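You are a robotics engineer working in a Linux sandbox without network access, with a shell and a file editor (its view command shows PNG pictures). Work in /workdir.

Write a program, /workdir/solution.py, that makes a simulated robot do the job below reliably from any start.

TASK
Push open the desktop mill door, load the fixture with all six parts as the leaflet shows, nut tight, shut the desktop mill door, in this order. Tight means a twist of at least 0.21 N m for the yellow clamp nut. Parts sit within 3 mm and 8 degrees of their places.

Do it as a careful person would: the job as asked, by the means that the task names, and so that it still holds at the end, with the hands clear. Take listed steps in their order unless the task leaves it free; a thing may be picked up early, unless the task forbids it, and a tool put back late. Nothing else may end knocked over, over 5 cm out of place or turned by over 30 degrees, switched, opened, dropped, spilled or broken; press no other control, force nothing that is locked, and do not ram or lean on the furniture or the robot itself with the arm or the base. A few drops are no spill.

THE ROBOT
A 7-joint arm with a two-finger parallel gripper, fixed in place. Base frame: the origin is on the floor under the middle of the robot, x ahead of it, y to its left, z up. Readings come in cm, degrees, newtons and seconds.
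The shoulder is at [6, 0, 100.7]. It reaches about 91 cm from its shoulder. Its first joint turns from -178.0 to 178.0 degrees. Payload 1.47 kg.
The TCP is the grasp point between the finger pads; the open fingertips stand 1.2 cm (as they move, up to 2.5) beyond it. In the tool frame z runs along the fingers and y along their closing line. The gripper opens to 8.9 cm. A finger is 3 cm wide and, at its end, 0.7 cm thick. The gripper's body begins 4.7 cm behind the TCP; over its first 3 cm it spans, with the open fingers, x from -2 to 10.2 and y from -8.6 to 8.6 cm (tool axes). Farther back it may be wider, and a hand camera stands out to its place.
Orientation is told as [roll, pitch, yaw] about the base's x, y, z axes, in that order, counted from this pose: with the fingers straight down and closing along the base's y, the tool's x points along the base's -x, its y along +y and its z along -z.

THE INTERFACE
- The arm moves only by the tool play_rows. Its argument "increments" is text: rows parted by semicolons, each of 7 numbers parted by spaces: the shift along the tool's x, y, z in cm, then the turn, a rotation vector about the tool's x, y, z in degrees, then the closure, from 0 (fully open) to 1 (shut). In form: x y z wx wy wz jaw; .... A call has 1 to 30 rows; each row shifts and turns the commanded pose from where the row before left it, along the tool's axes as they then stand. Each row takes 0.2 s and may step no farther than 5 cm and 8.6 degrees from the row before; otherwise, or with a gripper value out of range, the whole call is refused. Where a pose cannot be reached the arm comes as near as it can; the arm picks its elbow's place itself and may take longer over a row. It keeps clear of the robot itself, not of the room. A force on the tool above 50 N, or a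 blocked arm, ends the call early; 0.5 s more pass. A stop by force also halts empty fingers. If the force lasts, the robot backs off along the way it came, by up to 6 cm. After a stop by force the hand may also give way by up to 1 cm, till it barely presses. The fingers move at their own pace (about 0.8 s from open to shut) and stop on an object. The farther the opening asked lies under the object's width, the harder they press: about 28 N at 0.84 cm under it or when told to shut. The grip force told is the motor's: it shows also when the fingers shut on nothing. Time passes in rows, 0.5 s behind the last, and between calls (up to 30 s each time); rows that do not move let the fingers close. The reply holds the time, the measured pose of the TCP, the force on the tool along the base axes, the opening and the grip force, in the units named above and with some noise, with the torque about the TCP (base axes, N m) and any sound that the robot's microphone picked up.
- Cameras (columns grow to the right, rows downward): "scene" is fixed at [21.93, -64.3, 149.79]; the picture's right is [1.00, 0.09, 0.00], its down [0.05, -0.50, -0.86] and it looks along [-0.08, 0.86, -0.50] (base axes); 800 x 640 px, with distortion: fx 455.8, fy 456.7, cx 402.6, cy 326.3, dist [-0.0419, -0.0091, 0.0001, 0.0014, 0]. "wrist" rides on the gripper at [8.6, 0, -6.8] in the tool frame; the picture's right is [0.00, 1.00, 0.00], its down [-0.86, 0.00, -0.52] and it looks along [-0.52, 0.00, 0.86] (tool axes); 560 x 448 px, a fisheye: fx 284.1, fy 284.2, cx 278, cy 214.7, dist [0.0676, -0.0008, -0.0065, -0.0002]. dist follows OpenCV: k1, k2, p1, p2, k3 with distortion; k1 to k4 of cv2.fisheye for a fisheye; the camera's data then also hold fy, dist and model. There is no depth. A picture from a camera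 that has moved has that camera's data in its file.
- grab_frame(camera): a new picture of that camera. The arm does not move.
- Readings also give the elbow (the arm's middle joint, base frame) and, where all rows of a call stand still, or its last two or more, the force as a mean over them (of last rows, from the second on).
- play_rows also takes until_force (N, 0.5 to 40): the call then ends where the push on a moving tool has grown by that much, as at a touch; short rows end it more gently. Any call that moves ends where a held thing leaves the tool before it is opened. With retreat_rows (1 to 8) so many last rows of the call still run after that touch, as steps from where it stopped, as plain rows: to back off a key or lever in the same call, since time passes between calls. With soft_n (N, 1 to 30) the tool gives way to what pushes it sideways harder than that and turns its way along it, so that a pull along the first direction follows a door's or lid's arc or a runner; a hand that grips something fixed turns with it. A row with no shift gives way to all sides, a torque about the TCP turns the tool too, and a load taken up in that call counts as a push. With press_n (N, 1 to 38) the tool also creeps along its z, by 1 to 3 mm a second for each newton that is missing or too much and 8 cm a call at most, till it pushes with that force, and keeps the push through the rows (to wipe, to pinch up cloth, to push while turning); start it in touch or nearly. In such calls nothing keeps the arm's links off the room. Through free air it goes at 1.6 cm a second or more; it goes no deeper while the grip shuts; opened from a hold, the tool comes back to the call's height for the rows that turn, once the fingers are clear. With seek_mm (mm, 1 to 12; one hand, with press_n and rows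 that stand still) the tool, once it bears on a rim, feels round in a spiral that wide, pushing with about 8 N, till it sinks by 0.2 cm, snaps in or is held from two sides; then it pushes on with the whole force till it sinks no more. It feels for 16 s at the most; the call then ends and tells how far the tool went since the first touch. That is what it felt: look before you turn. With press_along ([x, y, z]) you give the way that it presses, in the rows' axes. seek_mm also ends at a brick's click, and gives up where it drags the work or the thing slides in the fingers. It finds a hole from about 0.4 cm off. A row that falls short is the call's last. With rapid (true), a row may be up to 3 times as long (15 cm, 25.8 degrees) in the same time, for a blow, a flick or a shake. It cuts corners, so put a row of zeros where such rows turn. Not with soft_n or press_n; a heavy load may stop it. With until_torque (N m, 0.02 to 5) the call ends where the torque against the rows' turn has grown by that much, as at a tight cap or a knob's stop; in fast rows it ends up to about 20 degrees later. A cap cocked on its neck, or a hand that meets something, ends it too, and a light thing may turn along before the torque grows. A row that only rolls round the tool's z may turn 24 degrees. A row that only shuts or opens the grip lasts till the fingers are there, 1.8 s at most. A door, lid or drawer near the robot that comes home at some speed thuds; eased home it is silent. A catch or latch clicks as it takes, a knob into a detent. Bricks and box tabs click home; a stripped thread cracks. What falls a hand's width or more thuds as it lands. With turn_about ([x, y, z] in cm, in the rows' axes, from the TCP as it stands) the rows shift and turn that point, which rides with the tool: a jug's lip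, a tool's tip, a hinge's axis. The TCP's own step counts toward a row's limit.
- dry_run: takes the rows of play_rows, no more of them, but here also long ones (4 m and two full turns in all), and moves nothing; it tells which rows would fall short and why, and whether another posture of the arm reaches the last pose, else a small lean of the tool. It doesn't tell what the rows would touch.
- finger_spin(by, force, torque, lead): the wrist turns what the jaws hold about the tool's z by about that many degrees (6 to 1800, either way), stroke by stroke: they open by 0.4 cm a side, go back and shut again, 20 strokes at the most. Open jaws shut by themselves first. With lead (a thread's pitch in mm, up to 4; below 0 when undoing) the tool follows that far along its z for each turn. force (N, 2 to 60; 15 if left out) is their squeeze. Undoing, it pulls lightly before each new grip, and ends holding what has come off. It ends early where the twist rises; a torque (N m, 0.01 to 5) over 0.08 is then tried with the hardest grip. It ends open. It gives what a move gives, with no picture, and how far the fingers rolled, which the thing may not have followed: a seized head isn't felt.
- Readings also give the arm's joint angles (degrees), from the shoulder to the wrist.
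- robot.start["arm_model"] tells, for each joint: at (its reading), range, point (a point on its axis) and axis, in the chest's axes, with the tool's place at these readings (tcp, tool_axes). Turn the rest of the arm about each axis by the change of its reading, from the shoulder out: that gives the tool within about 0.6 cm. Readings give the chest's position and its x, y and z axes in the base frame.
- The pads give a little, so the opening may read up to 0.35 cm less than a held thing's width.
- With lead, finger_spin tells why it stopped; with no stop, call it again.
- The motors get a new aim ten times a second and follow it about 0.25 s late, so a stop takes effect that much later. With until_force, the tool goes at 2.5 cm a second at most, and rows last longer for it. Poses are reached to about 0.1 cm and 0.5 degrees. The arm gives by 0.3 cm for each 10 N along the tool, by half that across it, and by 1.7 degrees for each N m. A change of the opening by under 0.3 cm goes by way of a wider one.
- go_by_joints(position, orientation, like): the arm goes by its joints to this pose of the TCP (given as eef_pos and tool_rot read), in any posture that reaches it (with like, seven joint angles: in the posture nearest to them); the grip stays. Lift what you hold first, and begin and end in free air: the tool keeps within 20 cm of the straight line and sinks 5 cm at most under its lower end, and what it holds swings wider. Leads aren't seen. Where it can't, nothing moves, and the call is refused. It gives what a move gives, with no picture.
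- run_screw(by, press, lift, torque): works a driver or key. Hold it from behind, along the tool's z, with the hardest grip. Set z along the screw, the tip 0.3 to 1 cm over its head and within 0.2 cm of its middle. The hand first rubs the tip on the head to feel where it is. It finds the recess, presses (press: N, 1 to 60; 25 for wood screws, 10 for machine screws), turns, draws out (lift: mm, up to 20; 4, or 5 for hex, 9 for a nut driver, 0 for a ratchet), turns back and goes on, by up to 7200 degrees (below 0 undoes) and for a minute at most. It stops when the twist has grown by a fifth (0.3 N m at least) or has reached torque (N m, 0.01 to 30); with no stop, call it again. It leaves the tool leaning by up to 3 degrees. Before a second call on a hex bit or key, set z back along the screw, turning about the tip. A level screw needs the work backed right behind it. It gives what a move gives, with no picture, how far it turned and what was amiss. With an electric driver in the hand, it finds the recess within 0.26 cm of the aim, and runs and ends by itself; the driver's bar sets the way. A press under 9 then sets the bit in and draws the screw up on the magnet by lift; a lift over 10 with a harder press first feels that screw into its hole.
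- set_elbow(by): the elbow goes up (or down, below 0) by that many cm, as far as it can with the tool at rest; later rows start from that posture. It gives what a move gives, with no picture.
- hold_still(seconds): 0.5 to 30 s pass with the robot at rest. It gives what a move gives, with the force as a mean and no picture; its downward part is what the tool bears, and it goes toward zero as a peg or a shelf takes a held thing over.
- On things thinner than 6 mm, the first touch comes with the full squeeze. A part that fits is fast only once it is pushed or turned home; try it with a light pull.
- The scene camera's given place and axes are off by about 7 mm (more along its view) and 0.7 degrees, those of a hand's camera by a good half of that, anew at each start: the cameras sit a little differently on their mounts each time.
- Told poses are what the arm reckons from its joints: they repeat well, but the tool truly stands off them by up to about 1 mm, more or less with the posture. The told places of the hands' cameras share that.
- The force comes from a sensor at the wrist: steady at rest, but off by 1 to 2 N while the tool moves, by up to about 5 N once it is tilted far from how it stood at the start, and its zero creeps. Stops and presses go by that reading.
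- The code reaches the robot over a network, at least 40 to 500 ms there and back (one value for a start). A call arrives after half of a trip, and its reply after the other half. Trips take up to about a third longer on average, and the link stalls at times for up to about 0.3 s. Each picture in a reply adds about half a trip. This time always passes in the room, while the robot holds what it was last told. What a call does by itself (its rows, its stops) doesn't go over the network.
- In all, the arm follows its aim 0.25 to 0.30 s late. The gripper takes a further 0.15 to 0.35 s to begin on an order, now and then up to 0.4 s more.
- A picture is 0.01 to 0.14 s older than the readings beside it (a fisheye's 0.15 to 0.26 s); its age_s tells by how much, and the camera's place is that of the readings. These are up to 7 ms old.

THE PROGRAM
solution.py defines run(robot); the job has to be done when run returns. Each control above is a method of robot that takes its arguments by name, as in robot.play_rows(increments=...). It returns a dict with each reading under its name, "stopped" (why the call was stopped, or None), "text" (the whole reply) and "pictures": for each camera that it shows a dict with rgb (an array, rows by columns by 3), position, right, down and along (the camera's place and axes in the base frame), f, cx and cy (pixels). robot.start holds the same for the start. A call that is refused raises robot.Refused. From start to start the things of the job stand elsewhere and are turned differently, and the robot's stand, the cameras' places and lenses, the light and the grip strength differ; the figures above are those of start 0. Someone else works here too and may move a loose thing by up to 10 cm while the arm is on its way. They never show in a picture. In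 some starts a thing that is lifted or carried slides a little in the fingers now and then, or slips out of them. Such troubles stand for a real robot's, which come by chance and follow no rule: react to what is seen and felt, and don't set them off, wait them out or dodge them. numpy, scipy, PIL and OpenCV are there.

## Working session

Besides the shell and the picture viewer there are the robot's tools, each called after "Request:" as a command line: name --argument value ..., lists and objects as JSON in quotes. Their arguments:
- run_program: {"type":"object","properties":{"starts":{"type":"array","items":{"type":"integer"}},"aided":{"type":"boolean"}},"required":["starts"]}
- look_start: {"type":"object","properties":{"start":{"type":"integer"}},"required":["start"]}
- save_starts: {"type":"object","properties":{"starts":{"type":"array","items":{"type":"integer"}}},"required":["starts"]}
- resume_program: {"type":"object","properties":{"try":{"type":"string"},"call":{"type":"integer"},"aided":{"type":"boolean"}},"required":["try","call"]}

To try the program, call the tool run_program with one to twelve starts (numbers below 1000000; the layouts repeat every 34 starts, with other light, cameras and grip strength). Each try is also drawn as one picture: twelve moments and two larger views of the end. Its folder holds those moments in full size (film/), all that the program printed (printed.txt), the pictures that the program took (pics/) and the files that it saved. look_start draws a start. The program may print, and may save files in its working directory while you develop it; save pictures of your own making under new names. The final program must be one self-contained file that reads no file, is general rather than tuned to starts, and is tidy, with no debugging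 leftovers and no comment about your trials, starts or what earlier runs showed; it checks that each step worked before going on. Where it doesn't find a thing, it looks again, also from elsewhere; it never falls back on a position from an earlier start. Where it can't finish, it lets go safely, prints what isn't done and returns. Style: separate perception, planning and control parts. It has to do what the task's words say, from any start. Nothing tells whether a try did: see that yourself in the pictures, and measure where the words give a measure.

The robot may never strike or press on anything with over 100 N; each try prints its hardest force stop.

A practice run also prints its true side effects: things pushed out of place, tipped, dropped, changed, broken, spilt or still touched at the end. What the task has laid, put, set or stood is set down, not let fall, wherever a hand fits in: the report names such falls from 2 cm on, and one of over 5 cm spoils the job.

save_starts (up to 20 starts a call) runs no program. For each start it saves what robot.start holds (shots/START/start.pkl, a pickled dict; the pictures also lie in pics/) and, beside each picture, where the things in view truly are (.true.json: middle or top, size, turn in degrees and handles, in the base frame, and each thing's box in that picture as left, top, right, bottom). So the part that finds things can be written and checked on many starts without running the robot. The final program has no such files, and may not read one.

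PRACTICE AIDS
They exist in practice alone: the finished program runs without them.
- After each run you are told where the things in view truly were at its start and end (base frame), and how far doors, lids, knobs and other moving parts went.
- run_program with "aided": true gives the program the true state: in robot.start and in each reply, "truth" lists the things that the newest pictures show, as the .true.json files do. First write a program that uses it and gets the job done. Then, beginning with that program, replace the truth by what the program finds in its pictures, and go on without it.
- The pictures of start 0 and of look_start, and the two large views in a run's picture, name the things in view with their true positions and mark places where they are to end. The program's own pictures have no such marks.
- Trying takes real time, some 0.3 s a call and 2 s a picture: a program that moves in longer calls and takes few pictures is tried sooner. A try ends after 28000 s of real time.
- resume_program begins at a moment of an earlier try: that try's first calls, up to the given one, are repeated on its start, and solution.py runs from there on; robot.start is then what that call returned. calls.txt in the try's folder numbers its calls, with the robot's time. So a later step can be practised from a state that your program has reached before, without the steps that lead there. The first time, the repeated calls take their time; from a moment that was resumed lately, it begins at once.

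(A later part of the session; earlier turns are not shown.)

```bash
cd /workdir && cat dev/build.sh && cat dev/src/1_model.py
```

```text
#!/bin/bash
cd /workdir; cat dev/src/[1-5]_*.py > dev/sol.py; cp dev/sol.py solution.py
if [ -n "$1" ]; then cat dev/wrap.py >> solution.py; fi
if [ -n "$2" ]; then cat $2 >> solution.py; fi
"""Open the desktop mill, load and clamp its fixture as the leaflet shows, and shut the mill.

Lengths are in cm and angles in degrees. Poses are 4 x 4 matrices, in the base frame unless said
otherwise. The file has five parts: model, perception, planning, control and the job itself.
"""
import heapq
import itertools
from collections import namedtuple

import cv2
import numpy as np
from scipy import ndimage
from scipy.spatial.transform import Rotation

# ======================================================================================
# Model: geometry, and the shapes of the hand, the mill and the parts
# ======================================================================================

UP = np.array([0.0, 0.0, 1.0])
FINGERS_DOWN = np.diag([-1.0, 1.0, -1.0])
Box = namedtuple("Box", "pose half")


class Trouble(Exception):
    """A step did not work; it may be tried again."""


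def make_pose(position=(0, 0, 0), rotation=np.eye(3)):
    pose = np.eye(4)
    pose[:3, :3], pose[:3, 3] = rotation, position
    return pose


def turn(vector):
    return Rotation.from_rotvec(vector, degrees=True).as_matrix()


def turn_vector(rotation):
    return Rotation.from_matrix(rotation).as_rotvec(degrees=True)


def flat_pose(x, y, z, yaw=0.0):
    return make_pose((x, y, z), turn(UP * yaw))


def shifted(pose, shift):
    return make_pose(pose[:3, 3] + shift, pose[:3, :3])


def inverse(pose):
    return np.linalg.inv(pose)


def apply(pose, points):
    return np.asarray(points, float) @ pose[:3, :3].T + pose[:3, 3]


def length(vectors):
    return np.linalg.norm(vectors, axis=-1)


def unit(vectors):
    return vectors / np.maximum(length(vectors), 1e-12)[..., None]


def heading(vector):
    return np.degrees(np.arctan2(vector[..., 1], vector[..., 0]))


def wrap(angle):
    return (angle + 180.0) % 360.0 - 180.0


def angle_between(a, b):
    return np.degrees(np.arccos(np.clip(a @ b, -1.0, 1.0)))


def make_box(x0, x1, y0, y1, z0, z1):
    low, high = np.array([x0, y0, z0], float), np.array([x1, y1, z1], float)
    return Box(make_pose((low + high) / 2), np.abs(high - low) / 2)


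def placed(pose, boxes):
    return [Box(pose @ box.pose, box.half) for box in boxes]


def corners(box):
    return apply(box.pose, np.array(list(itertools.product((-1, 1), repeat=3))) * box.half)


def surface_points(box, spacing):
    axes = [np.linspace(-h, h, int(np.ceil(2 * h / spacing)) + 1) for h in box.half]
    grid = np.stack(np.meshgrid(*axes), -1).reshape(-1, 3)
    return apply(box.pose, grid[(np.abs(grid) > box.half - 1e-6).any(1)])


def ring(radius, z, count=28):
    angles = np.arange(count) * 2 * np.pi / count
    return np.c_[radius * np.cos(angles), radius * np.sin(angles), np.full(count, z)]


def box_distance(points, box):
    """Distance of points from a box; below zero inside it."""
    out = np.abs((points - box.pose[:3, 3]) @ box.pose[:3, :3]) - box.half
    deepest = np.maximum(np.maximum(out[..., 0], out[..., 1]), out[..., 2])
    np.maximum(out, 0.0, out=out)
    return np.sqrt(np.einsum("...i,...i", out, out)) + np.minimum(deepest, 0.0)


def hidden(eye, points, boxes):
    """Whether any of the boxes lies between the eye and each point."""
    blocked = np.zeros(len(points), bool)
    for box in boxes:
        origin = (eye - box.pose[:3, 3]) @ box.pose[:3, :3]
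        rays = (points - eye) @ box.pose[:3, :3] + 1e-12
        a, b = (-box.half - origin) / rays, (box.half - origin) / rays
        enter, leave = np.minimum(a, b).max(1), np.maximum(a, b).min(1)
        blocked |= (enter < leave) & (enter < 0.98) & (leave > 0)
    return blocked


# The hand, in the tool frame.
FULL_OPENING = 8.88
FINGER_HALF_WIDTH = 1.5
FINGER_THICKNESS = 0.735


def fingertip(opening):
    """How far the fingertips stand beyond the TCP; their links swing forward as they close."""
    return np.sqrt(5.5 ** 2 - (3.55 - (FULL_OPENING - opening) / 2) ** 2) - 3.05


def finger_boxes(opening):
    tip, inner = fingertip(opening), opening / 2
    return [make_box(-FINGER_HALF_WIDTH, FINGER_HALF_WIDTH, side * inner, side * (inner + thick),
                     tip - back, tip - front)
            for side in (1, -1) for thick, front, back in ((FINGER_THICKNESS, 0, 1.7), (1.25, 1.7, 4.0))]


def body_boxes(opening):
    tip, inner = fingertip(opening), opening / 2
    links = [make_box(-wide, wide, side * inner, side * (inner + thick), tip - back, tip - front)
             for side in (1, -1)
             for wide, thick, front, back in ((1.5, 2.4, 4.0, 6.0), (1.2, 5.4 - 0.14 * opening, 5.6, 9.6))]
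    camera = Box(make_pose((9.4, 0, -8.6), turn((0, -31, 0))), np.array([1.6, 1.6, 1.3]))
    return links + [camera, make_box(-2.2, 2.2, -5.1, 5.1, -7.7, -4.7),
                    make_box(-3.4, 3.4, -5.0, 5.0, -12.0, -7.7), make_box(-3.8, 3.8, -4.6, 4.6, -18.0, -12.0),
                    make_box(-5.7, -3.2, -1.9, 1.9, -12.8, -8.0)]


# The mill, in its own frame: the origin is on the table under the fixture's stud, x runs into the
# mill and y the way the door opens.
TABLE_HEIGHT = 74.0
TABLE_FRONT = -23.0
PLATE_TOP = 5.9
STUD_TOP = 10.0
DOOR_TRAVEL = 31.0
HANDLE = np.array([-15.1, -12.7, 14.0])
HANDLE_RADIUS, HANDLE_HALF_LENGTH = 0.6, 5.0
PIN_HOLES = np.array([[4.6, 4.3, PLATE_TOP], [4.6, -4.3, PLATE_TOP]])
PIN_HOLE_RADIUS = 0.43
TABLE = make_box(-150, 150, -150, 150, -10, 0)
MILL_FLOOR = make_box(-11.8, 17.6, -18.2, 16.0, 0, 3.5)
PLATE = make_box(-4.4, 5.9, -7.9, 7.9, 0, PLATE_TOP)
SIDE_WALL = make_box(-11.8, 17.6, -18.3, -16.5, 3.0, 20.6)
MILL_BODY = [
    SIDE_WALL,
    make_box(-13.6, 36.0, -18.4, 49.0, 0, 3.0),  # plinth
    make_box(-11.8, 17.6, 14.0, 49.0, 0, 20.7),  # cabinet that the door slides over
    make_box(17.4, 36.0, -18.3, 49.0, 0, 33.0),  # rear housing
    make_box(12.8, 17.6, -3.0, 3.0, 10.7, 16.7),  # spindle
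]
STUD = make_box(-0.4, 0.4, -0.4, 0.4, PLATE_TOP, STUD_TOP)
PEGS = make_box(1.5, 2.1, -1.25, 1.25, PLATE_TOP, 8.2)
DOOR = make_box(-11.8, 17.6, -16.4, 16.6, 3.0, 20.7)
DOOR_HANDLE = make_box(-15.7, -11.8, -13.3, -12.1, 9.0, 19.0)
PIN_HOLDER = make_box(-15.0, -11.4, -31.2, -23.8, 0, 1.6)

# The leaflet's frame is on the table under the middle of its lower edge; the sheet leans back in it.
SHEET = make_pose((0, 0, 0.4), turn((0, -61, 0)))
LEAFLET = placed(SHEET, [make_box(0, 30, -21, 21, -3, 0)])


class Kind:
    """A kind of part: a coloured box or cylinder round the origin, perhaps on a thinner foot."""

    def __init__(self, name, colour, half, foot=0.0, foot_radius=0.0, finger_lift=0.25):
        self.name, self.colour, self.half = name, colour, np.array(half)
        self.foot, self.foot_radius, self.round = foot, foot_radius, foot > 0
        self.finger_lift = finger_lift  # the fingertips stay this far above the body's underside
        self.boxes = [Box(np.eye(4), self.half)]
        if self.round:
            self.body = np.vstack([ring(half[0], half[2]), ring(half[0], -half[2])])
            self.solid = np.vstack([self.body, ring(foot_radius, -half[2] - foot)])
            self.boxes.append(make_box(*(-foot_radius, foot_radius) * 2, -half[2] - foot, -half[2]))
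        else:
            self.body = self.solid = corners(self.boxes[0])

    def depth(self, rotation):
        """How far the part reaches below its origin."""
        return -(self.solid @ rotation[2]).min()

    def rests(self):
        """The rotations in which it can lie on a flat surface, the upright one first."""
        return [turn(v) for v in ((0, 0, 0), (0, 90, 0), (180, 0, 0) if self.round else (90, 0, 0))]

    def lean(self, pose):
        """Its angle from upright; a box is upright either way up."""
        angle = angle_between(pose[:3, 2], UP)
        return angle if self.round else min(angle, 180 - angle)


PIN = Kind("stop pin", "red", (0.7, 0.7, 1.0), foot=1.2, foot_radius=0.4)
BLANK = Kind("brass blank", "yellow", (3.0, 2.2, 0.9), finger_lift=0.6)
BAR = Kind("clamp bar", "blue", (1.4, 4.2, 0.6), finger_lift=0.22)
NUT = Kind("clamp nut", "yellow", (1.62, 1.62, 0.6), foot=0.6, foot_radius=0.9, finger_lift=-0.2)
KINDS = (PIN, BLANK, BAR, NUT)

# The places in the leaflet's order. entry: the height over the place at which a part meets its hole,
# pocket or stud. slack: how far over the place it may be let go, where the fingers fit no deeper.
Seat = namedtuple("Seat", "name kind place entry slack")
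SEATS = (
    Seat("left stop pin", PIN, (4.6, 4.3, 6.9), 1.2, 0.5),
    Seat("right stop pin", PIN, (4.6, -4.3, 6.9), 1.2, 0.5),
    Seat("left blank", BLANK, (0, 4.3, 6.4), 0.4, 0.1),
    Seat("right blank", BLANK, (0, -4.3, 6.4), 0.4, 0.1),
    Seat("clamp bar", BAR, (0, 0, 7.9), 2.7, 0.9),
    Seat("clamp nut", NUT, (0, 0, 10.4), 0.8, 0.0),
)
NUT_HOME = 9.7


class Part:
    def __init__(self, kind, pose):
        self.kind, self.pose = kind, pose

    @property
    def position(self):
        return self.pose[:3, 3]

    def boxes(self):
        return placed(self.pose, self.kind.boxes)


class Scene:
    """What is known of the workplace."""

    def __init__(self):
        self.mill = None
        self.leaflet = None
        self.door = 0.0
        self.loose = []
        self.seated = {}

    @property
    def yaw(self):
        return heading(self.mill[:3, 0])

    def point(self, *place):
        return apply(self.mill, place)

    def local(self, point):
        return apply(inverse(self.mill), point)

    def seat_pose(self, seat):
        return self.mill @ make_pose(seat.place)

    def supports(self):
        """The boxes that a loose part may lie on."""
        blanks = [part.boxes()[0] for part in self.seated.values() if not part.kind.round]
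        return placed(self.mill, [TABLE, MILL_FLOOR, PLATE, PIN_HOLDER]) + blanks

    def walls(self):
        """The boxes that are big enough to hide a part."""
        door = placed(self.mill @ make_pose((0, self.door, 0)), [DOOR])
        leaflet = [] if self.leaflet is None else placed(self.leaflet, LEAFLET)
        return placed(self.mill, MILL_BODY) + door + leaflet

    def obstacles(self, without=None, handle=True):
        boxes = self.walls() + placed(self.mill, [TABLE, MILL_FLOOR, PLATE, PIN_HOLDER, STUD, PEGS])
        if handle:
            boxes += placed(self.mill @ make_pose((0, self.door, 0)), [DOOR_HANDLE])
        parts = self.loose + list(self.seated.values())
        return boxes + [box for part in parts if part is not without for box in part.boxes()]
```

```bash
cd /workdir && cat dev/src/2_perception.py
```

```text
# ======================================================================================
# Perception: from pictures to poses
# ======================================================================================

Fit = namedtuple("Fit", "pose quality views")
COLOUR_FLOOR = {"red": 0.22, "yellow": 0.16, "blue": 0.3}
COLOUR_EDGE_INSET = 0.4  # px by which a colour's edge lies inside the true outline
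EDGE_NOISE = 0.5  # px


class View:
    """One picture, with its camera's pose and lens and the boxes of the hand that stand in it."""

    def __init__(self, picture, camera=None, tool=None, opening=FULL_OPENING):
        self.camera = told_camera(picture) if camera is None else camera
        self.tool, self.opening = tool, opening
        self.hand = [] if tool is None else placed(tool, hand_shadow(opening))
        self.focal = np.array([picture["f"], picture.get("fy", picture["f"])])
        self.centre = np.array([picture["cx"], picture["cy"]])
        self.fisheye = picture.get("model") == "fisheye"
        self.dist = np.r_[picture.get("dist", []), np.zeros(5)][:5]
        rgb = np.asarray(picture["rgb"], np.float32)
        self.size = np.array(rgb.shape[1::-1])
        greys = rgb[::4, ::4].reshape(-1, 3)
        greys = np.vstack([greys[(greys.min(1) > 40) & (greys.max(1) < 245)], np.ones((1, 3), np.float32)])
        tints = greys / greys.mean(1, keepdims=True)
        rgb = rgb / np.median(tints[np.ptp(tints, axis=1) < 0.35], axis=0)
        red, green, blue = np.moveaxis(rgb, 2, 0)
        self.brightness = rgb.max(2)
        self.chroma = {"red": red - green - 1.5 * np.maximum(green - blue, 0),
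                       "yellow": np.minimum(red, green) - blue, "blue": blue - red}
        self.purity = {name: cv2.GaussianBlur(chroma / (rgb.mean(2) + 20), (0, 0), 0.6)
                       for name, chroma in self.chroma.items()}

    @property
    def eye(self):
        return self.camera[:3, 3]

    def mask(self, colour):
        return self.purity[colour] > COLOUR_FLOOR[colour]

    def project(self, points):
        local = (points - self.eye) @ self.camera[:3, :3]
        k = self.dist
        if self.fisheye:
            radius = length(local[..., :2]) + 1e-12
            angle = np.minimum(np.arctan2(radius, local[..., 2]), 1.6)
            bent = angle * np.polyval([k[3], k[2], k[1], k[0], 1], angle ** 2)
            flat = local[..., :2] * (bent / radius)[..., None]
        else:
            depth = np.maximum(local[..., 2], length(local[..., :2]) / 1.6 + 1e-9)
            x, y = local[..., 0] / depth, local[..., 1] / depth
            r2 = x * x + y * y
            radial = np.polyval([k[4], k[1], k[0], 1], r2)
            flat = np.stack([x * radial + 2 * k[2] * x * y + k[3] * (r2 + 2 * x * x),
                             y * radial + 2 * k[3] * x * y + k[2] * (r2 + 2 * y * y)], -1)
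        return flat * self.focal + self.centre

    def on_level(self, pixels, z):
        """The points at height z that these pixels show."""
        flat = ((np.asarray(pixels, float) - self.centre) / self.focal).reshape(-1, 1, 2)
        if self.fisheye:
            flat = cv2.fisheye.undistortPoints(flat, np.eye(3), self.dist[:4])
        else:
            flat = cv2.undistortPoints(flat, np.eye(3), self.dist)
        rays = np.c_[flat[:, 0], np.ones(len(flat))] @ self.camera[:3, :3].T
        return self.eye + rays * ((z - self.eye[2]) / np.minimum(rays[:, 2], -1e-3))[:, None]

    def shows(self, points, boxes=(), border=4):
        pixels = self.project(points)
        inside = ((pixels > border) & (pixels < self.size - 1 - border)).all(1)
        if self.fisheye:
            inside &= length((pixels - self.centre) / self.focal) < 1.1
        return inside & ~hidden(self.eye, points, self.hand + list(boxes))


def told_camera(picture):
    axes = np.c_[picture["right"], picture["down"], picture["along"]]
    return make_pose(picture["position"], Rotation.from_matrix(axes).as_matrix())


def hand_shadow(opening):
    """The boxes of the hand that its own camera sees."""
    fingers = [Box(box.pose, box.half + (0.12, 0.0, 0.12)) for box in finger_boxes(opening + 0.2)]
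    return fingers + body_boxes(opening)[:4] + [make_box(-2.2, 2.2, -5.1, 5.1, -7.7, -4.7)]


def sample(image, pixels):
    return ndimage.map_coordinates(image, [pixels[..., 1], pixels[..., 0]], order=1, output=float)


def find_edges(image, pixels, normals, reach, least):
    """Where the image falls most steeply along each normal: the offsets, and which are clear edges."""
    steps = np.arange(-reach - 2, reach + 2.01, 0.25)
    profiles = sample(image, pixels[:, None] + steps[:, None] * normals[:, None])
    slope = -4 * ndimage.gaussian_filter1d(profiles, 3, axis=1, order=1, mode="nearest")
    peak = slope[:, 8:-8].argmax(1) + 8
    before, at, after = (slope[np.arange(len(peak)), peak + i] for i in (-1, 0, 1))
    between = 0.125 * (before - after) / np.minimum(before - 2 * at + after, -1e-9)
    return steps[peak] + np.clip(between, -0.25, 0.25), (at > least) & (at >= before) & (at >= after)


def colour_edges(colour):
    """An edge finder for the rim of a coloured thing."""
    def finder(view, pixels, normals, reach):
        rough, found = find_edges(np.minimum(view.purity[colour], 0.9), pixels, normals, reach, 0.04)
        fine, sharp = find_edges(view.chroma[colour], pixels + rough[:, None] * normals, normals, 1.25, 2.0)
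        return rough + np.where(sharp, fine + COLOUR_EDGE_INSET, 0.0), found
    return finder


def dark_edges(view, pixels, normals, reach):
    """An edge finder for the rim of a dark thing."""
    return find_edges(-view.brightness, pixels, normals, reach, 5.0)


def silhouette(view, vertices):
    """Points on the outline of a convex body, with the directions along it and out of it."""
    middle = vertices.mean(0)
    ahead = unit(middle - view.eye)
    across = unit(np.cross(view.camera[:3, 1], ahead))
    rays = vertices - view.eye
    flat = np.c_[rays @ across, rays @ np.cross(ahead, across)] / np.maximum(rays @ ahead, 0.1)[:, None]
    flat *= view.focal[0]
    hull = cv2.convexHull(flat.astype(np.float32), returnPoints=False).ravel()
    ends = np.roll(hull, -1)
    sides = length(flat[ends] - flat[hull])
    run = np.r_[0, np.cumsum(sides)]
    count = int(np.clip(run[-1] / 3, 24, 120))
    at = (np.arange(count) + 0.5) * run[-1] / count
    side = np.searchsorted(run, at) - 1
    along = vertices[ends[side]] - vertices[hull[side]]
    points = vertices[hull[side]] + along * ((at - run[side]) / sides[side])[:, None]
    return points, along, points - middle


def body_outline(bodies, boxes=()):
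    """The outline of convex bodies, as far as the hand and the boxes leave it in view."""
    def outline(view, pose):
        pieces = [silhouette(view, apply(pose, body)) for body in bodies]
        points, along, outward = (np.vstack(piece) for piece in zip(*pieces))
        seen = view.shows(points, boxes)
        seen &= seen.mean() > 0.35
        return points[seen], along[seen], outward[seen]
    return outline


def fit_pose(views, outline, finder, start, spread, reaches, axes=np.eye(3)):
    """Moves a pose until its outline lies on the pictures' edges.

    spread: how far it may be from the start, along and about the axes. reaches: how many pixels
    each round searches. The quality is the share of the outline that ends up on an edge.
    """
    spread, change, pose = np.array(spread, float), np.zeros(6), start
    shares = []
    for reach in reaches:
        normal_matrix, gradient = np.diag(spread ** -2), -change / spread ** 2
        shares = []
        for view in views:
            points, along, outward = outline(view, pose)
            if not len(points):
                continue
            pixels = view.project(points)
            slopes = np.stack([view.project(points + 1e-3 * axis) - pixels for axis in np.eye(3)], -1) * 1e3
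            normals = unit(np.einsum("nij,nj->ni", slopes, along))[:, ::-1] * (1, -1)
            normals *= np.sign(np.einsum("ni,nij,nj->n", normals, slopes, outward))[:, None]
            offsets, found = finder(view, pixels, normals, reach)
            shares.append(np.mean(found & (np.abs(offsets) < 1.5)))
            pull = np.einsum("ni,nij->nj", normals, slopes)
            jacobian = np.c_[pull @ axes, np.radians(np.cross(points - pose[:3, 3], pull) @ axes)]
            weights = found / (1 + (3 * offsets / reach) ** 2) / EDGE_NOISE ** 2
            normal_matrix += jacobian.T @ (jacobian * weights[:, None])
            gradient += jacobian.T @ (weights * offsets)
        change += np.linalg.solve(normal_matrix, gradient)
        pose = make_pose(start[:3, 3] + axes @ change[:3], turn(axes @ change[3:]) @ start[:3, :3])
    return Fit(pose, np.mean(shares) if shares else 0.0, len(shares))


# ---- The hand camera's mount, from the fingers' edges


def finger_outline(view, pose):
    tip, inner = fingertip(view.opening) - 0.06, view.opening / 2 + 0.01
    edges = (((1.5, inner + 0.28, tip), (1.5, inner + 0.55, tip), (0, 0, 1)),
             ((1.5, inner + 0.725, tip - 0.25), (1.5, inner + 0.725, tip - 1.4), (0, 1, 0)),
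             ((1.0, inner, tip), (-1.0, inner, tip), (0, -1, 1)),
             ((-1.45, inner, tip - 0.6), (-1.45, inner, tip - 3.0), (-1, -1, 0)))
    edges = np.array([np.array(edge) * (1, side, 1) for side in (1, -1) for edge in edges])
    points = np.vstack([np.linspace(a, b, 6) for a, b, _ in edges])
    along, outward = np.repeat(edges[:, 1] - edges[:, 0], 6, 0), np.repeat(edges[:, 2], 6, 0)
    hand = view.tool @ pose
    return apply(hand, points), along @ hand[:3, :3].T, outward @ hand[:3, :3].T


def fit_fingers(views):
    """Where the fingers appear to be in the tool frame; the camera's mount is off by the inverse."""
    steps = np.arange(-1.8, 1.81, 0.15)
    shifts = np.stack(np.meshgrid(steps, steps, steps), -1).reshape(-1, 3)
    scores = np.zeros(len(shifts))
    for view in views:
        points, _, outward = (array[1::3] for array in finger_outline(view, np.eye(4)))
        points = points + (shifts @ view.tool[:3, :3].T)[:, None]
        image = np.log(view.brightness + 5)
        contrast = (sample(image, view.project(points + 0.12 * outward))
                    - sample(image, view.project(points - 0.12 * outward)))
        scores += np.clip(contrast, -0.6, 0.6).mean(1)
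    start = make_pose(shifts[scores.argmax()])
    return fit_pose(views, finger_outline, dark_edges, start, [0.5] * 3 + [0.12] * 3, (4, 3, 2, 2))


# ---- The mill, its handle and its fixture, and the leaflet


def marks(colour, weight, xs, ys, zs):
    return [(colour, weight, np.array(point, float)) for point in itertools.product(xs, ys, zs)]


def mill_marks():
    """Points of the mill that are blue (weight over zero) and points next to them that are not."""
    along_wall, along_band = np.arange(-10, 17, 3.7), np.arange(-16, 48, 4.5)
    return (marks("blue", 0.6, along_wall, [-18.3], [5, 12, 18.5]) + marks("blue", 1, along_wall, [-17.6], [20.6])
            + marks("blue", 1, [17.6], along_band, [30.3]) + marks("blue", 1, [-15.1], [-12.7], [12, 18.5])
            + marks("blue", -0.8, along_wall, [-13.5], [20.6]) + marks("blue", -0.6, along_wall, [-20], [0])
            + marks("blue", -0.8, [-15, 21], [-18.3], [5, 12, 18.5])
            + marks("blue", -0.5, [17.6], along_band, [23]) + marks("blue", -0.5, [21], along_band, [33]))


def leaflet_marks():
    """Points of the leaflet's drawings that are coloured, and points between them that are not."""
    yellow = ((12.5, 11.5), (7.7, 15), (8.6, 6.3), (6.6, -0.1), (9.5, 2.5), (4, -8.3), (7.2, -8.3),
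              (4, -17.3), (7.2, -17.3), (5.6, -12.7), (20.9, -3.5), (20, -7.5))
    blue = ((3.3, 17), (2.7, 13), (8.6, 4.4), (7.6, 0.8), (5.6, -10.2), (5.6, -15.3), (20.9, -15.2))
    plain = ((12.5, 16), (7.7, 11), (4, 4), (4, -4), (12.5, -4), (10, -12.7), (12.5, -17), (17, 15), (17, 3))
    spots = ([("yellow", 1, s) for s in yellow] + [("blue", 1, s) for s in blue]
             + [(colour, -1, s) for s in plain for colour in ("yellow", "blue")])
    return [(colour, weight, apply(SHEET, (*spot, 0))) for colour, weight, spot in spots]


def match_marks(views, pattern, centre, span, step, yaws):
    """The upright pose near a centre at which a pattern of marks agrees best with the pictures."""
    inner = int(span / step)
    margin = int(max(length(point[:2]) for _, _, point in pattern) / step) + 2
    offsets = np.arange(-inner - margin, inner + margin + 1) * step
    grid = centre + np.stack(np.meshgrid(offsets, offsets, [0.0], indexing="ij"), -1)[:, :, 0]
    layers = {(colour, z): sum(sample(view.mask(colour).astype(np.float32), view.project(grid + z * UP))
                               for view in views)
              for colour, z in {(colour, point[2]) for colour, _, point in pattern}}
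    best = Fit(None, -np.inf, len(views))
    for yaw in yaws:
        score, rotation = 0.0, turn(UP * yaw)
        for colour, weight, point in pattern:
            i, j = np.rint((rotation @ point)[:2] / step).astype(int) + margin
            score = score + weight * layers[colour, point[2]][i:i + 2 * inner + 1, j:j + 2 * inner + 1]
        score /= len(views) * sum(max(weight, 0) for _, weight, _ in pattern)
        if score.max() > best.quality:
            i, j = np.unravel_index(score.argmax(), score.shape)
            best = Fit(make_pose(grid[i + margin, j + margin], rotation), score.max(), len(views))
    return best


def search_mill(views):
    rough = match_marks(views, mill_marks(), UP * TABLE_HEIGHT, 90, 1.5, np.arange(0, 360, 4)).pose
    return match_marks(views, mill_marks(), rough[:3, 3], 4, 0.5, heading(rough[:3, 0]) + np.arange(-5, 5.1))


def handle_body():
    return np.vstack([ring(HANDLE_RADIUS, z, 16) for z in (-HANDLE_HALF_LENGTH, HANDLE_HALF_LENGTH)])


def fit_mill(views, scene):
    """The mill's pose from the outlines of its blue wall and its handle."""
    bodies = [corners(SIDE_WALL), handle_body() + HANDLE + (0, scene.door, 0)]
    door = placed(scene.mill @ make_pose((1.5, scene.door + 1.5, 0)), [DOOR])
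    return fit_pose(views, body_outline(bodies, door), colour_edges("blue"), scene.mill,
                    (2, 2, 0.02, 1e-3, 1e-3, 3), (16, 12, 8, 5, 4, 3))


def measure_door(views, scene):
    """How far the door stands open, from where its handle is; None if the handle is not seen."""
    slides = np.arange(-1.5, DOOR_TRAVEL + 1.6, 0.1)
    axis = HANDLE + np.linspace(-4, 4, 9)[:, None] * UP + slides[:, None, None] * (0, 1, 0)
    scores = []
    for view in views:
        blue = view.mask("blue").astype(np.float32)
        shares = [sample(blue, view.project(apply(scene.mill, axis + (0, side, 0)))).mean(1)
                  for side in (0, -1.6, 1.6)]
        scores.append(shares[0] - (shares[1] + shares[2]) / 2)
    total = ndimage.gaussian_filter1d(np.sum(scores, 0), 4)
    best = total.argmax()
    return slides[best] if max(score[best] for score in scores) > 0.45 else None


def holes_outline(view, pose):
    rim = ring(PIN_HOLE_RADIUS, 0.0, 24)
    points = apply(pose, np.vstack([hole + rim for hole in PIN_HOLES]))
    outward = np.vstack([rim, rim]) @ pose[:3, :3].T
    seen = view.shows(points, placed(pose, [STUD, PEGS]))
    return points[seen], np.cross(UP, outward)[seen], outward[seen]


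def fit_fixture(views, mill):
    """The mill's pose from the fixture's two dark pin holes."""
    steps = np.arange(-1.5, 1.51, 0.1)
    guesses = np.array([mill @ flat_pose(x, y, 0, yaw) for x in steps for y in steps for yaw in (-2, 0, 2)])
    scores = np.zeros(len(guesses))
    for view, hole in itertools.product(views, PIN_HOLES):
        for radius, sign in ((0.25, -1), (0.7, 1)):
            points = np.einsum("gij,nj->gni", guesses[:, :3, :3], hole + ring(radius, 0.0, 8))
            levels = np.log(sample(view.brightness, view.project(points + guesses[:, None, :3, 3])) + 5)
            scores += sign * (levels.min(1) if sign > 0 else levels.mean(1))
    return fit_pose(views, holes_outline, dark_edges, guesses[scores.argmax()],
                    (0.5, 0.5, 0.3, 1e-3, 1e-3, 2), (4, 3, 2, 2))


def search_leaflet(views, scene):
    fit = match_marks(views, leaflet_marks(), scene.point(18, -45, 0), 22, 0.7, scene.yaw + np.arange(-36, 37, 3))
    return fit.pose if fit.quality * len(views) > 0.6 else None


# ---- The parts


def fit_part(views, kind, start, spread, reaches, boxes=(), axes=np.eye(3)):
    body = kind.solid if kind is NUT else kind.body
    return fit_pose(views, body_outline([body], boxes), colour_edges(kind.colour), start, spread, reaches, axes)


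def blobs(view, colour):
    """The pixels of each patch of a colour."""
    mask = cv2.morphologyEx(view.mask(colour).astype(np.uint8), cv2.MORPH_OPEN, np.ones((3, 3), np.uint8))
    count, labels, stats, _ = cv2.connectedComponentsWithStats(mask, connectivity=4)
    return [np.argwhere(labels == i)[:, ::-1] for i in range(1, count) if stats[i, cv2.CC_STAT_AREA] >= 30]


def resting_guesses(view, pixels, kind, scene):
    """The poses in which a resting part would make about this patch of the picture."""
    thinned = pixels[::len(pixels) // 300 + 1]
    for support, rest in itertools.product(scene.supports(), kind.rests()):
        top = support.pose[2, 3] + support.half[2]
        patch = view.on_level(thinned, top + kind.depth(rest))
        middle = patch.mean(0)
        foot = np.array([[middle[0], middle[1], top + 0.1]])
        if (box_distance(foot, support)[0] > 1.0 or min(box_distance(foot, b)[0] for b in scene.supports()) < 0
                or length(middle[:2]) > 110 or not view.shows(middle[None], scene.walls())[0]):
            continue
        poses = [make_pose(middle, turn(UP * yaw) @ rest) for yaw in range(0, 180, 12)]
        hull = cv2.convexHull(pixels.astype(np.float32))
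        overlaps = []
        for pose in poses[:1] if kind.round and abs(rest[2, 2]) > 0.5 else poses:
            shape = cv2.convexHull(view.project(apply(pose, kind.body)).astype(np.float32))
            shared = cv2.intersectConvexConvex(hull, shape)[0]
            overlaps.append(shared / (cv2.contourArea(hull) + cv2.contourArea(shape) - shared + 1e-9))
        if max(overlaps) > 0.55:
            yield poses[int(np.argmax(overlaps))]


def foot_contrast(views, pose):
    """How much darker or brighter than its surroundings the place of a pin's steel shank is."""
    total = 0.0
    for view in views:
        axis = apply(pose, [(0, 0, z) for z in (-1.5, -1.7, -1.9, -2.05)])
        if view.shows(axis).all() and not hidden(view.eye, axis[-1:], placed(pose, PIN.boxes[:1]))[0]:
            across = unit(np.cross(pose[:3, 2], axis[0] - view.eye))
            band = axis + np.linspace(-0.8, 0.8, 17)[:, None, None] * across
            profile = np.log(sample(view.brightness, view.project(band)).mean(1) + 5)
            total += np.abs(np.diff(profile)).sum() - abs(profile[-1] - profile[0])
    return total


def settle_ends(views, kind, pose):
    """A pin's head looks the same from both ends: point a lying one the way its shank is seen."""
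    if kind is not PIN or abs(kind.lean(pose) - 90) > 45:
        return pose
    return max((pose, pose @ make_pose(rotation=turn((180, 0, 0)))), key=lambda p: foot_contrast(views, p))


def explain_blob(views, view, pixels, colour, scene):
    """The part that makes this patch and agrees with the other views, or None."""
    best, best_score = None, 0.6
    for kind in (kind for kind in KINDS if kind.colour == colour):
        for guess in resting_guesses(view, pixels, kind, scene):
            for tilt, penalty in ((0.3, 0.0), (15.0, 0.12)):
                fit = fit_part(views, kind, guess, (1, 1, 0.03 + tilt / 30, tilt, tilt, 15), (6, 4, 3, 2, 2),
                               scene.walls())
                score = fit.quality - penalty - 0.08 * (kind.lean(fit.pose) > 45) - 0.15 * (fit.views < 2)
                if score > best_score:
                    best, best_score = Part(kind, settle_ends(views, kind, fit.pose)), score
                if fit.quality > 0.88:
                    break
    return best


def find_parts(views, scene):
    """The loose parts that the views show."""
    parts, seated = [], list(scene.seated.values())
    for view, colour in itertools.product(views, COLOUR_FLOOR):
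        for pixels in blobs(view, colour):
            far = view.on_level(pixels.mean(0), scene.mill[2, 3] - 1)
            known = [part for part in parts + seated if part.kind.colour == colour]
            if hidden(view.eye, far, [Box(part.pose, part.kind.half + 0.3) for part in known])[0]:
                continue
            part = explain_blob(views, view, pixels, colour, scene)
            if part and all(box_distance(part.position[None], k.boxes()[0])[0] > 0.3 for k in known):
                parts.append(part)
    return parts


def track_part(view, part, scene):
    """A closer measure of a resting part whose place is about known."""
    return fit_part([view], part.kind, part.pose, (0.6, 0.6, 0.01, 0.1, 0.1, 8), (16, 10, 5, 3, 2, 2), scene.walls())


def fit_held(view, kind, grip):
    """The pose of the held part in the tool frame; the pads leave it free in their own plane only."""
    def attempt(start, spread, reaches):
        fit = fit_part([view], kind, view.tool @ start, spread, reaches, axes=view.tool[:3, :3])
        return fit._replace(pose=inverse(view.tool) @ fit.pose)

    steady = attempt(grip, (0.15, 0.01, 0.015, 0.05, 0.3, 0.05), (5, 3, 2, 2))
    if steady.quality > 0.85 and length(steady.pose[:3, 3] - grip[:3, 3]) < 0.15:
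        return steady
    slid = [attempt(shifted(grip, (x, 0, z)), (0.3, 0.01, 0.3, 0.05, 5, 0.05), (14, 9, 5, 3, 2, 2))
            for x, z in ((0, 0), (0.4, 0.4), (-0.4, -0.4), (0.8, 0.8))]
    return max(slid + [steady], key=lambda fit: fit.quality)
```

```bash
cd /workdir && cat dev/t1.py && cat dev/lay.py && cat dev/lib0.py && ls dev runs
```

```text
import sys,time,pickle;sys.path.insert(0,'/workdir/dev')
from sol import *
from lay import truth,millpose
np.set_printoptions(precision=2,suppress=True,linewidth=170)
def tool(d):return make_pose(d['eef_pos'],Rotation.from_euler('xyz',d['tool_rot'],degrees=True).as_matrix()@FINGERS_DOWN)
def truemill(T):
    o,a=millpose(T);a=np.round(np.degrees(a));return flat_pose(*o,74,a)@flat_pose(3,.5,0)
if __name__=='__main__':
  o=[]
  for s in range(34):
    d=pickle.load(open(f'/workdir/shots/{s}/start.pkl','rb'));t=time.time()
    f=search_mill([View(p) for p in d['pictures'].values()]);E=inverse(truemill(truth(s)))@f.pose
    o.append(f'{s}: q{f.quality:.2f} {E[:2,3]} {heading(E[:3,0]):.0f}')
  print('; '.join(o),time.time()-t)
  for run,fi,pi,m in (('005_start0',[0,1,2,19,13,15],[0,1,2,19],'m0'),('010_start6',[5,8,9,15,16],[5,8,9,10],'m6')):
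    L=pickle.load(open(f'/workdir/runs/{run}/log.pkl','rb'));d0=L[0][1];P=[d for t,d in L if t=='pic']
    mount=inverse(tool(d0))@told_camera(d0['pictures']['wrist'])
    mk=lambda d:View(d['pictures']['wrist'],tool(d)@mount,tool(d),d['opening'])
    t=time.time();f=fit_fingers([mk(P[i]) for i in fi]);mount=inverse(f.pose)@mount
    import vis
    print(run,f.quality,mount[:3,3]-vis.MP,turn_vector(mount[:3,:3]@vis.MR.T),np.load(f'/workdir/dev/{m}.npy')[:6],time.time()-t)
    Vs=[mk(P[i]) for i in pi];sc=Scene();sc.mill=search_mill(Vs).pose;TM=truemill(d0['truth'])
    print('door',measure_door(Vs,sc));f=fit_mill(Vs,sc);sc.mill=f.pose;E=inverse(TM)@f.pose;print('mill',f.quality,E[:3,3],heading(E[:3,0]))
    t=time.time();sc.leaflet=search_leaflet(Vs,sc);print('leaf',sc.leaflet[:3,3],heading(sc.leaflet[:3,0]),time.time()-t)
    for p in find_parts(Vs,sc):print('  ',p.kind.name,p.position,round(p.kind.lean(p.pose)),min((p.position[:2]-t['centre'][:2] for t in d0['truth']),key=length))
    print(time.time()-t)
    if m=='m0':
        P=[d for t,d in pickle.load(open(f'/workdir/runs/006_start0/log.pkl','rb')) if t=='pic']
        for ids in ([3],[4,5],[7],[8],[10],[3,5,7,8]):
            f=fit_fixture([mk(P[i]) for i in ids],sc.mill);E=inverse(TM)@f.pose;print('fix',ids,f.quality,E[:3,3],heading(E[:3,0]).round(2))
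import pickle,json,numpy as np,cv2
def truth(s):
    T={}
    for c in ('scene','wrist'):
        for t in json.load(open(f'/workdir/shots/{s}/pics/000_{c}.true.json'))['things']:
            T[(t['name'],tuple(t['centre']))]=t
    return list(T.values())
def millpose(T):
    d=[t for t in T if 'door' in t['name']][0]
    a=np.arctan2(d['axis'][1],d['axis'][0])-np.pi/2
    return np.array(d['centre'][:2]),a
if __name__=='__main__':
    im=np.full((900,1000,3),255,np.uint8)
    P=lambda p:(int(200-p[1]*9),int(330-p[0]*9))
    for g in range(-80,41,10):
        cv2.line(im,P((g,-90)),P((g,30)),(220,220,220));cv2.line(im,P((-70,g)),P((40,g)),(220,220,220))
        cv2.putText(im,str(g),P((g,22)),0,.4,(0,0,0));cv2.putText(im,str(g),P((35,g)),0,.4,(0,0,0))
    col={'pin':(0,0,255),'blank':(0,140,220),'bar':(255,0,0),'nut':(0,200,200),'holder':(0,0,0),'leaflet':(0,160,0)}
    for s in range(34):
        T=truth(s);o,a=millpose(T);R=np.array([[np.cos(a),-np.sin(a)],[np.sin(a),np.cos(a)]])
        sh=R.T@(np.array([6,0])-o);cv2.circle(im,P(sh),4,(255,0,255),-1);cv2.putText(im,str(s),P(sh+[0,-.5-(s%3)*1.5]),0,.35,(0,0,0))
        for t in T:
            if 'door' in t['name']:continue
            c=R.T@(np.array(t['centre'][:2])-o);y=np.radians(t['yaw'])-a;Q=np.array([[np.cos(y),-np.sin(y)],[np.sin(y),np.cos(y)]])
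            n=t['name'].split()[-1]
            if n in('pin','nut'):cv2.circle(im,P(c),int(t['size'][0]*4.5),col[n],1)
            else:cv2.polylines(im,[np.array([P(c+Q@(np.array(k)*t['size'][:2])/2) for k in((1,1),(1,-1),(-1,-1),(-1,1))])],True,col[n],1)
            if n not in('holder','leaflet'):cv2.putText(im,str(s),P(c+[-.4,.6]),0,.3,col[n])
    cv2.imwrite('dev/a.png',im)
import numpy as np, pickle, time
from scipy.spatial.transform import Rotation as Rot
R0=np.diag([-1.,1.,-1.])
def ori(yaw=0,pitch=0,roll=0):
    return Rot.from_euler('xyz',[roll,pitch,yaw],degrees=True).as_matrix()@R0
class Arm:
    def __init__(s,robot):
        s.r=robot;s.loud=True;s.log=[];s.jaw=0.;s.take(robot.start,'start');s.sync()
    def sync(s): s.cp=s.p.copy();s.cR=s.R.copy()
    def take(s,d,tag):
        s.last=d;s.p=np.array(d['eef_pos']);r=d['tool_rot'];s.R=ori(r[2],r[1],r[0])
        s.log.append((tag,d));(print if s.loud else lambda *a:0)(tag,'t',d['time_s'],d['eef_pos'],d['tool_rot'],'F',d['force'],'T',d['wrist_torque'],'o',d['opening'],d['finger_force'],{k:v for k,v in d.items() if k not in ('time_s','eef_pos','tool_rot','force','wrist_torque','opening','finger_force','joint angles','stopped','pictures','text','elbow','chest position','chest axes','arm_model','truth',"joints allow a turn about the tool's z of")} or '')
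        return d
    def play(s,rows,tag='rows',**k):
        return s.take(s.r.play_rows(increments=';'.join(' '.join('%.4f'%v for v in r) for r in rows),**k),tag)
    def move(s,p,R=None,step=3.,turn=7.,tail=0,**k):
        p=np.array(p,float);R=s.cR if R is None else R
        w=Rot.from_matrix(s.cR.T@R).as_rotvec(degrees=True);d=p-s.cp
        n=max(1,int(np.ceil(max(np.linalg.norm(d)/step,np.linalg.norm(w)/turn))))
        rows=[];Q=s.cR.copy();dQ=Rot.from_rotvec(w/n,degrees=True).as_matrix()
        for i in range(n):
            rows.append([*(Q.T@d/n),*(w/n),s.jaw]);Q=Q@dQ
        rows+=[[0]*6+[s.jaw]]*tail
        for i in range(0,len(rows),30):
            o=s.play(rows[i:i+30],'move %s'%np.round(p,2),**k)
            if o['stopped']: s.sync();return o
        s.cp=p;s.cR=R
        return o
    def grip(s,w):
        s.jaw=float(np.clip(1-w/8.9,0,1));return s.play([[0]*6+[s.jaw]],'grip %.2f'%w)
    def pic(s,c='wrist'):
        d=s.r.grab_frame(camera=c);e=dict(s.last);e.update(d);s.log.append(('pic',e));return d
    def save(s):
        pickle.dump([(t,dict(d)) for t,d in s.log],open('log.pkl','wb'))

def tip(w): return 1.2+np.sqrt(5.5**2-(3.5465-(8.88-w)/2)**2)-4.204
def go(a,p,R=None,**k):
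    R=a.want if R is None else R;a.want=R;a.sync();return a.move(p,R,**k)
def tcp(xy,R,w,low):
    s=abs(R[2,0]);P=np.array([xy[0],xy[1],low+1.5*s]);return P-R[:,2]*tip(w)
def tr(a,n):
    d=a.pic()
    print('   TRUTH',[(t['centre'],t['yaw'],t['tilt']) for t in d['truth'] if t['name'].endswith(n)])
dev:
a.png
b.png
build.sh
c.png
cal1.py
cal2.py
crop.py
e1.py
e2.py
e3.py
e4.py
e5.py
e6.py
hand.py
lay.py
lib0.py
m0.npy
m6.npy
m_scene0.png
m_scene1.png
m_scene2.png
m_wrist0.png
m_wrist1.png
m_wrist2.png
mont.py
sol.py
src
survey.py
t1.py
vis.py

runs:
002_start1
004_start0
005_start0
006_start0
007_start0
008_start0
009_start0
010_start6
```

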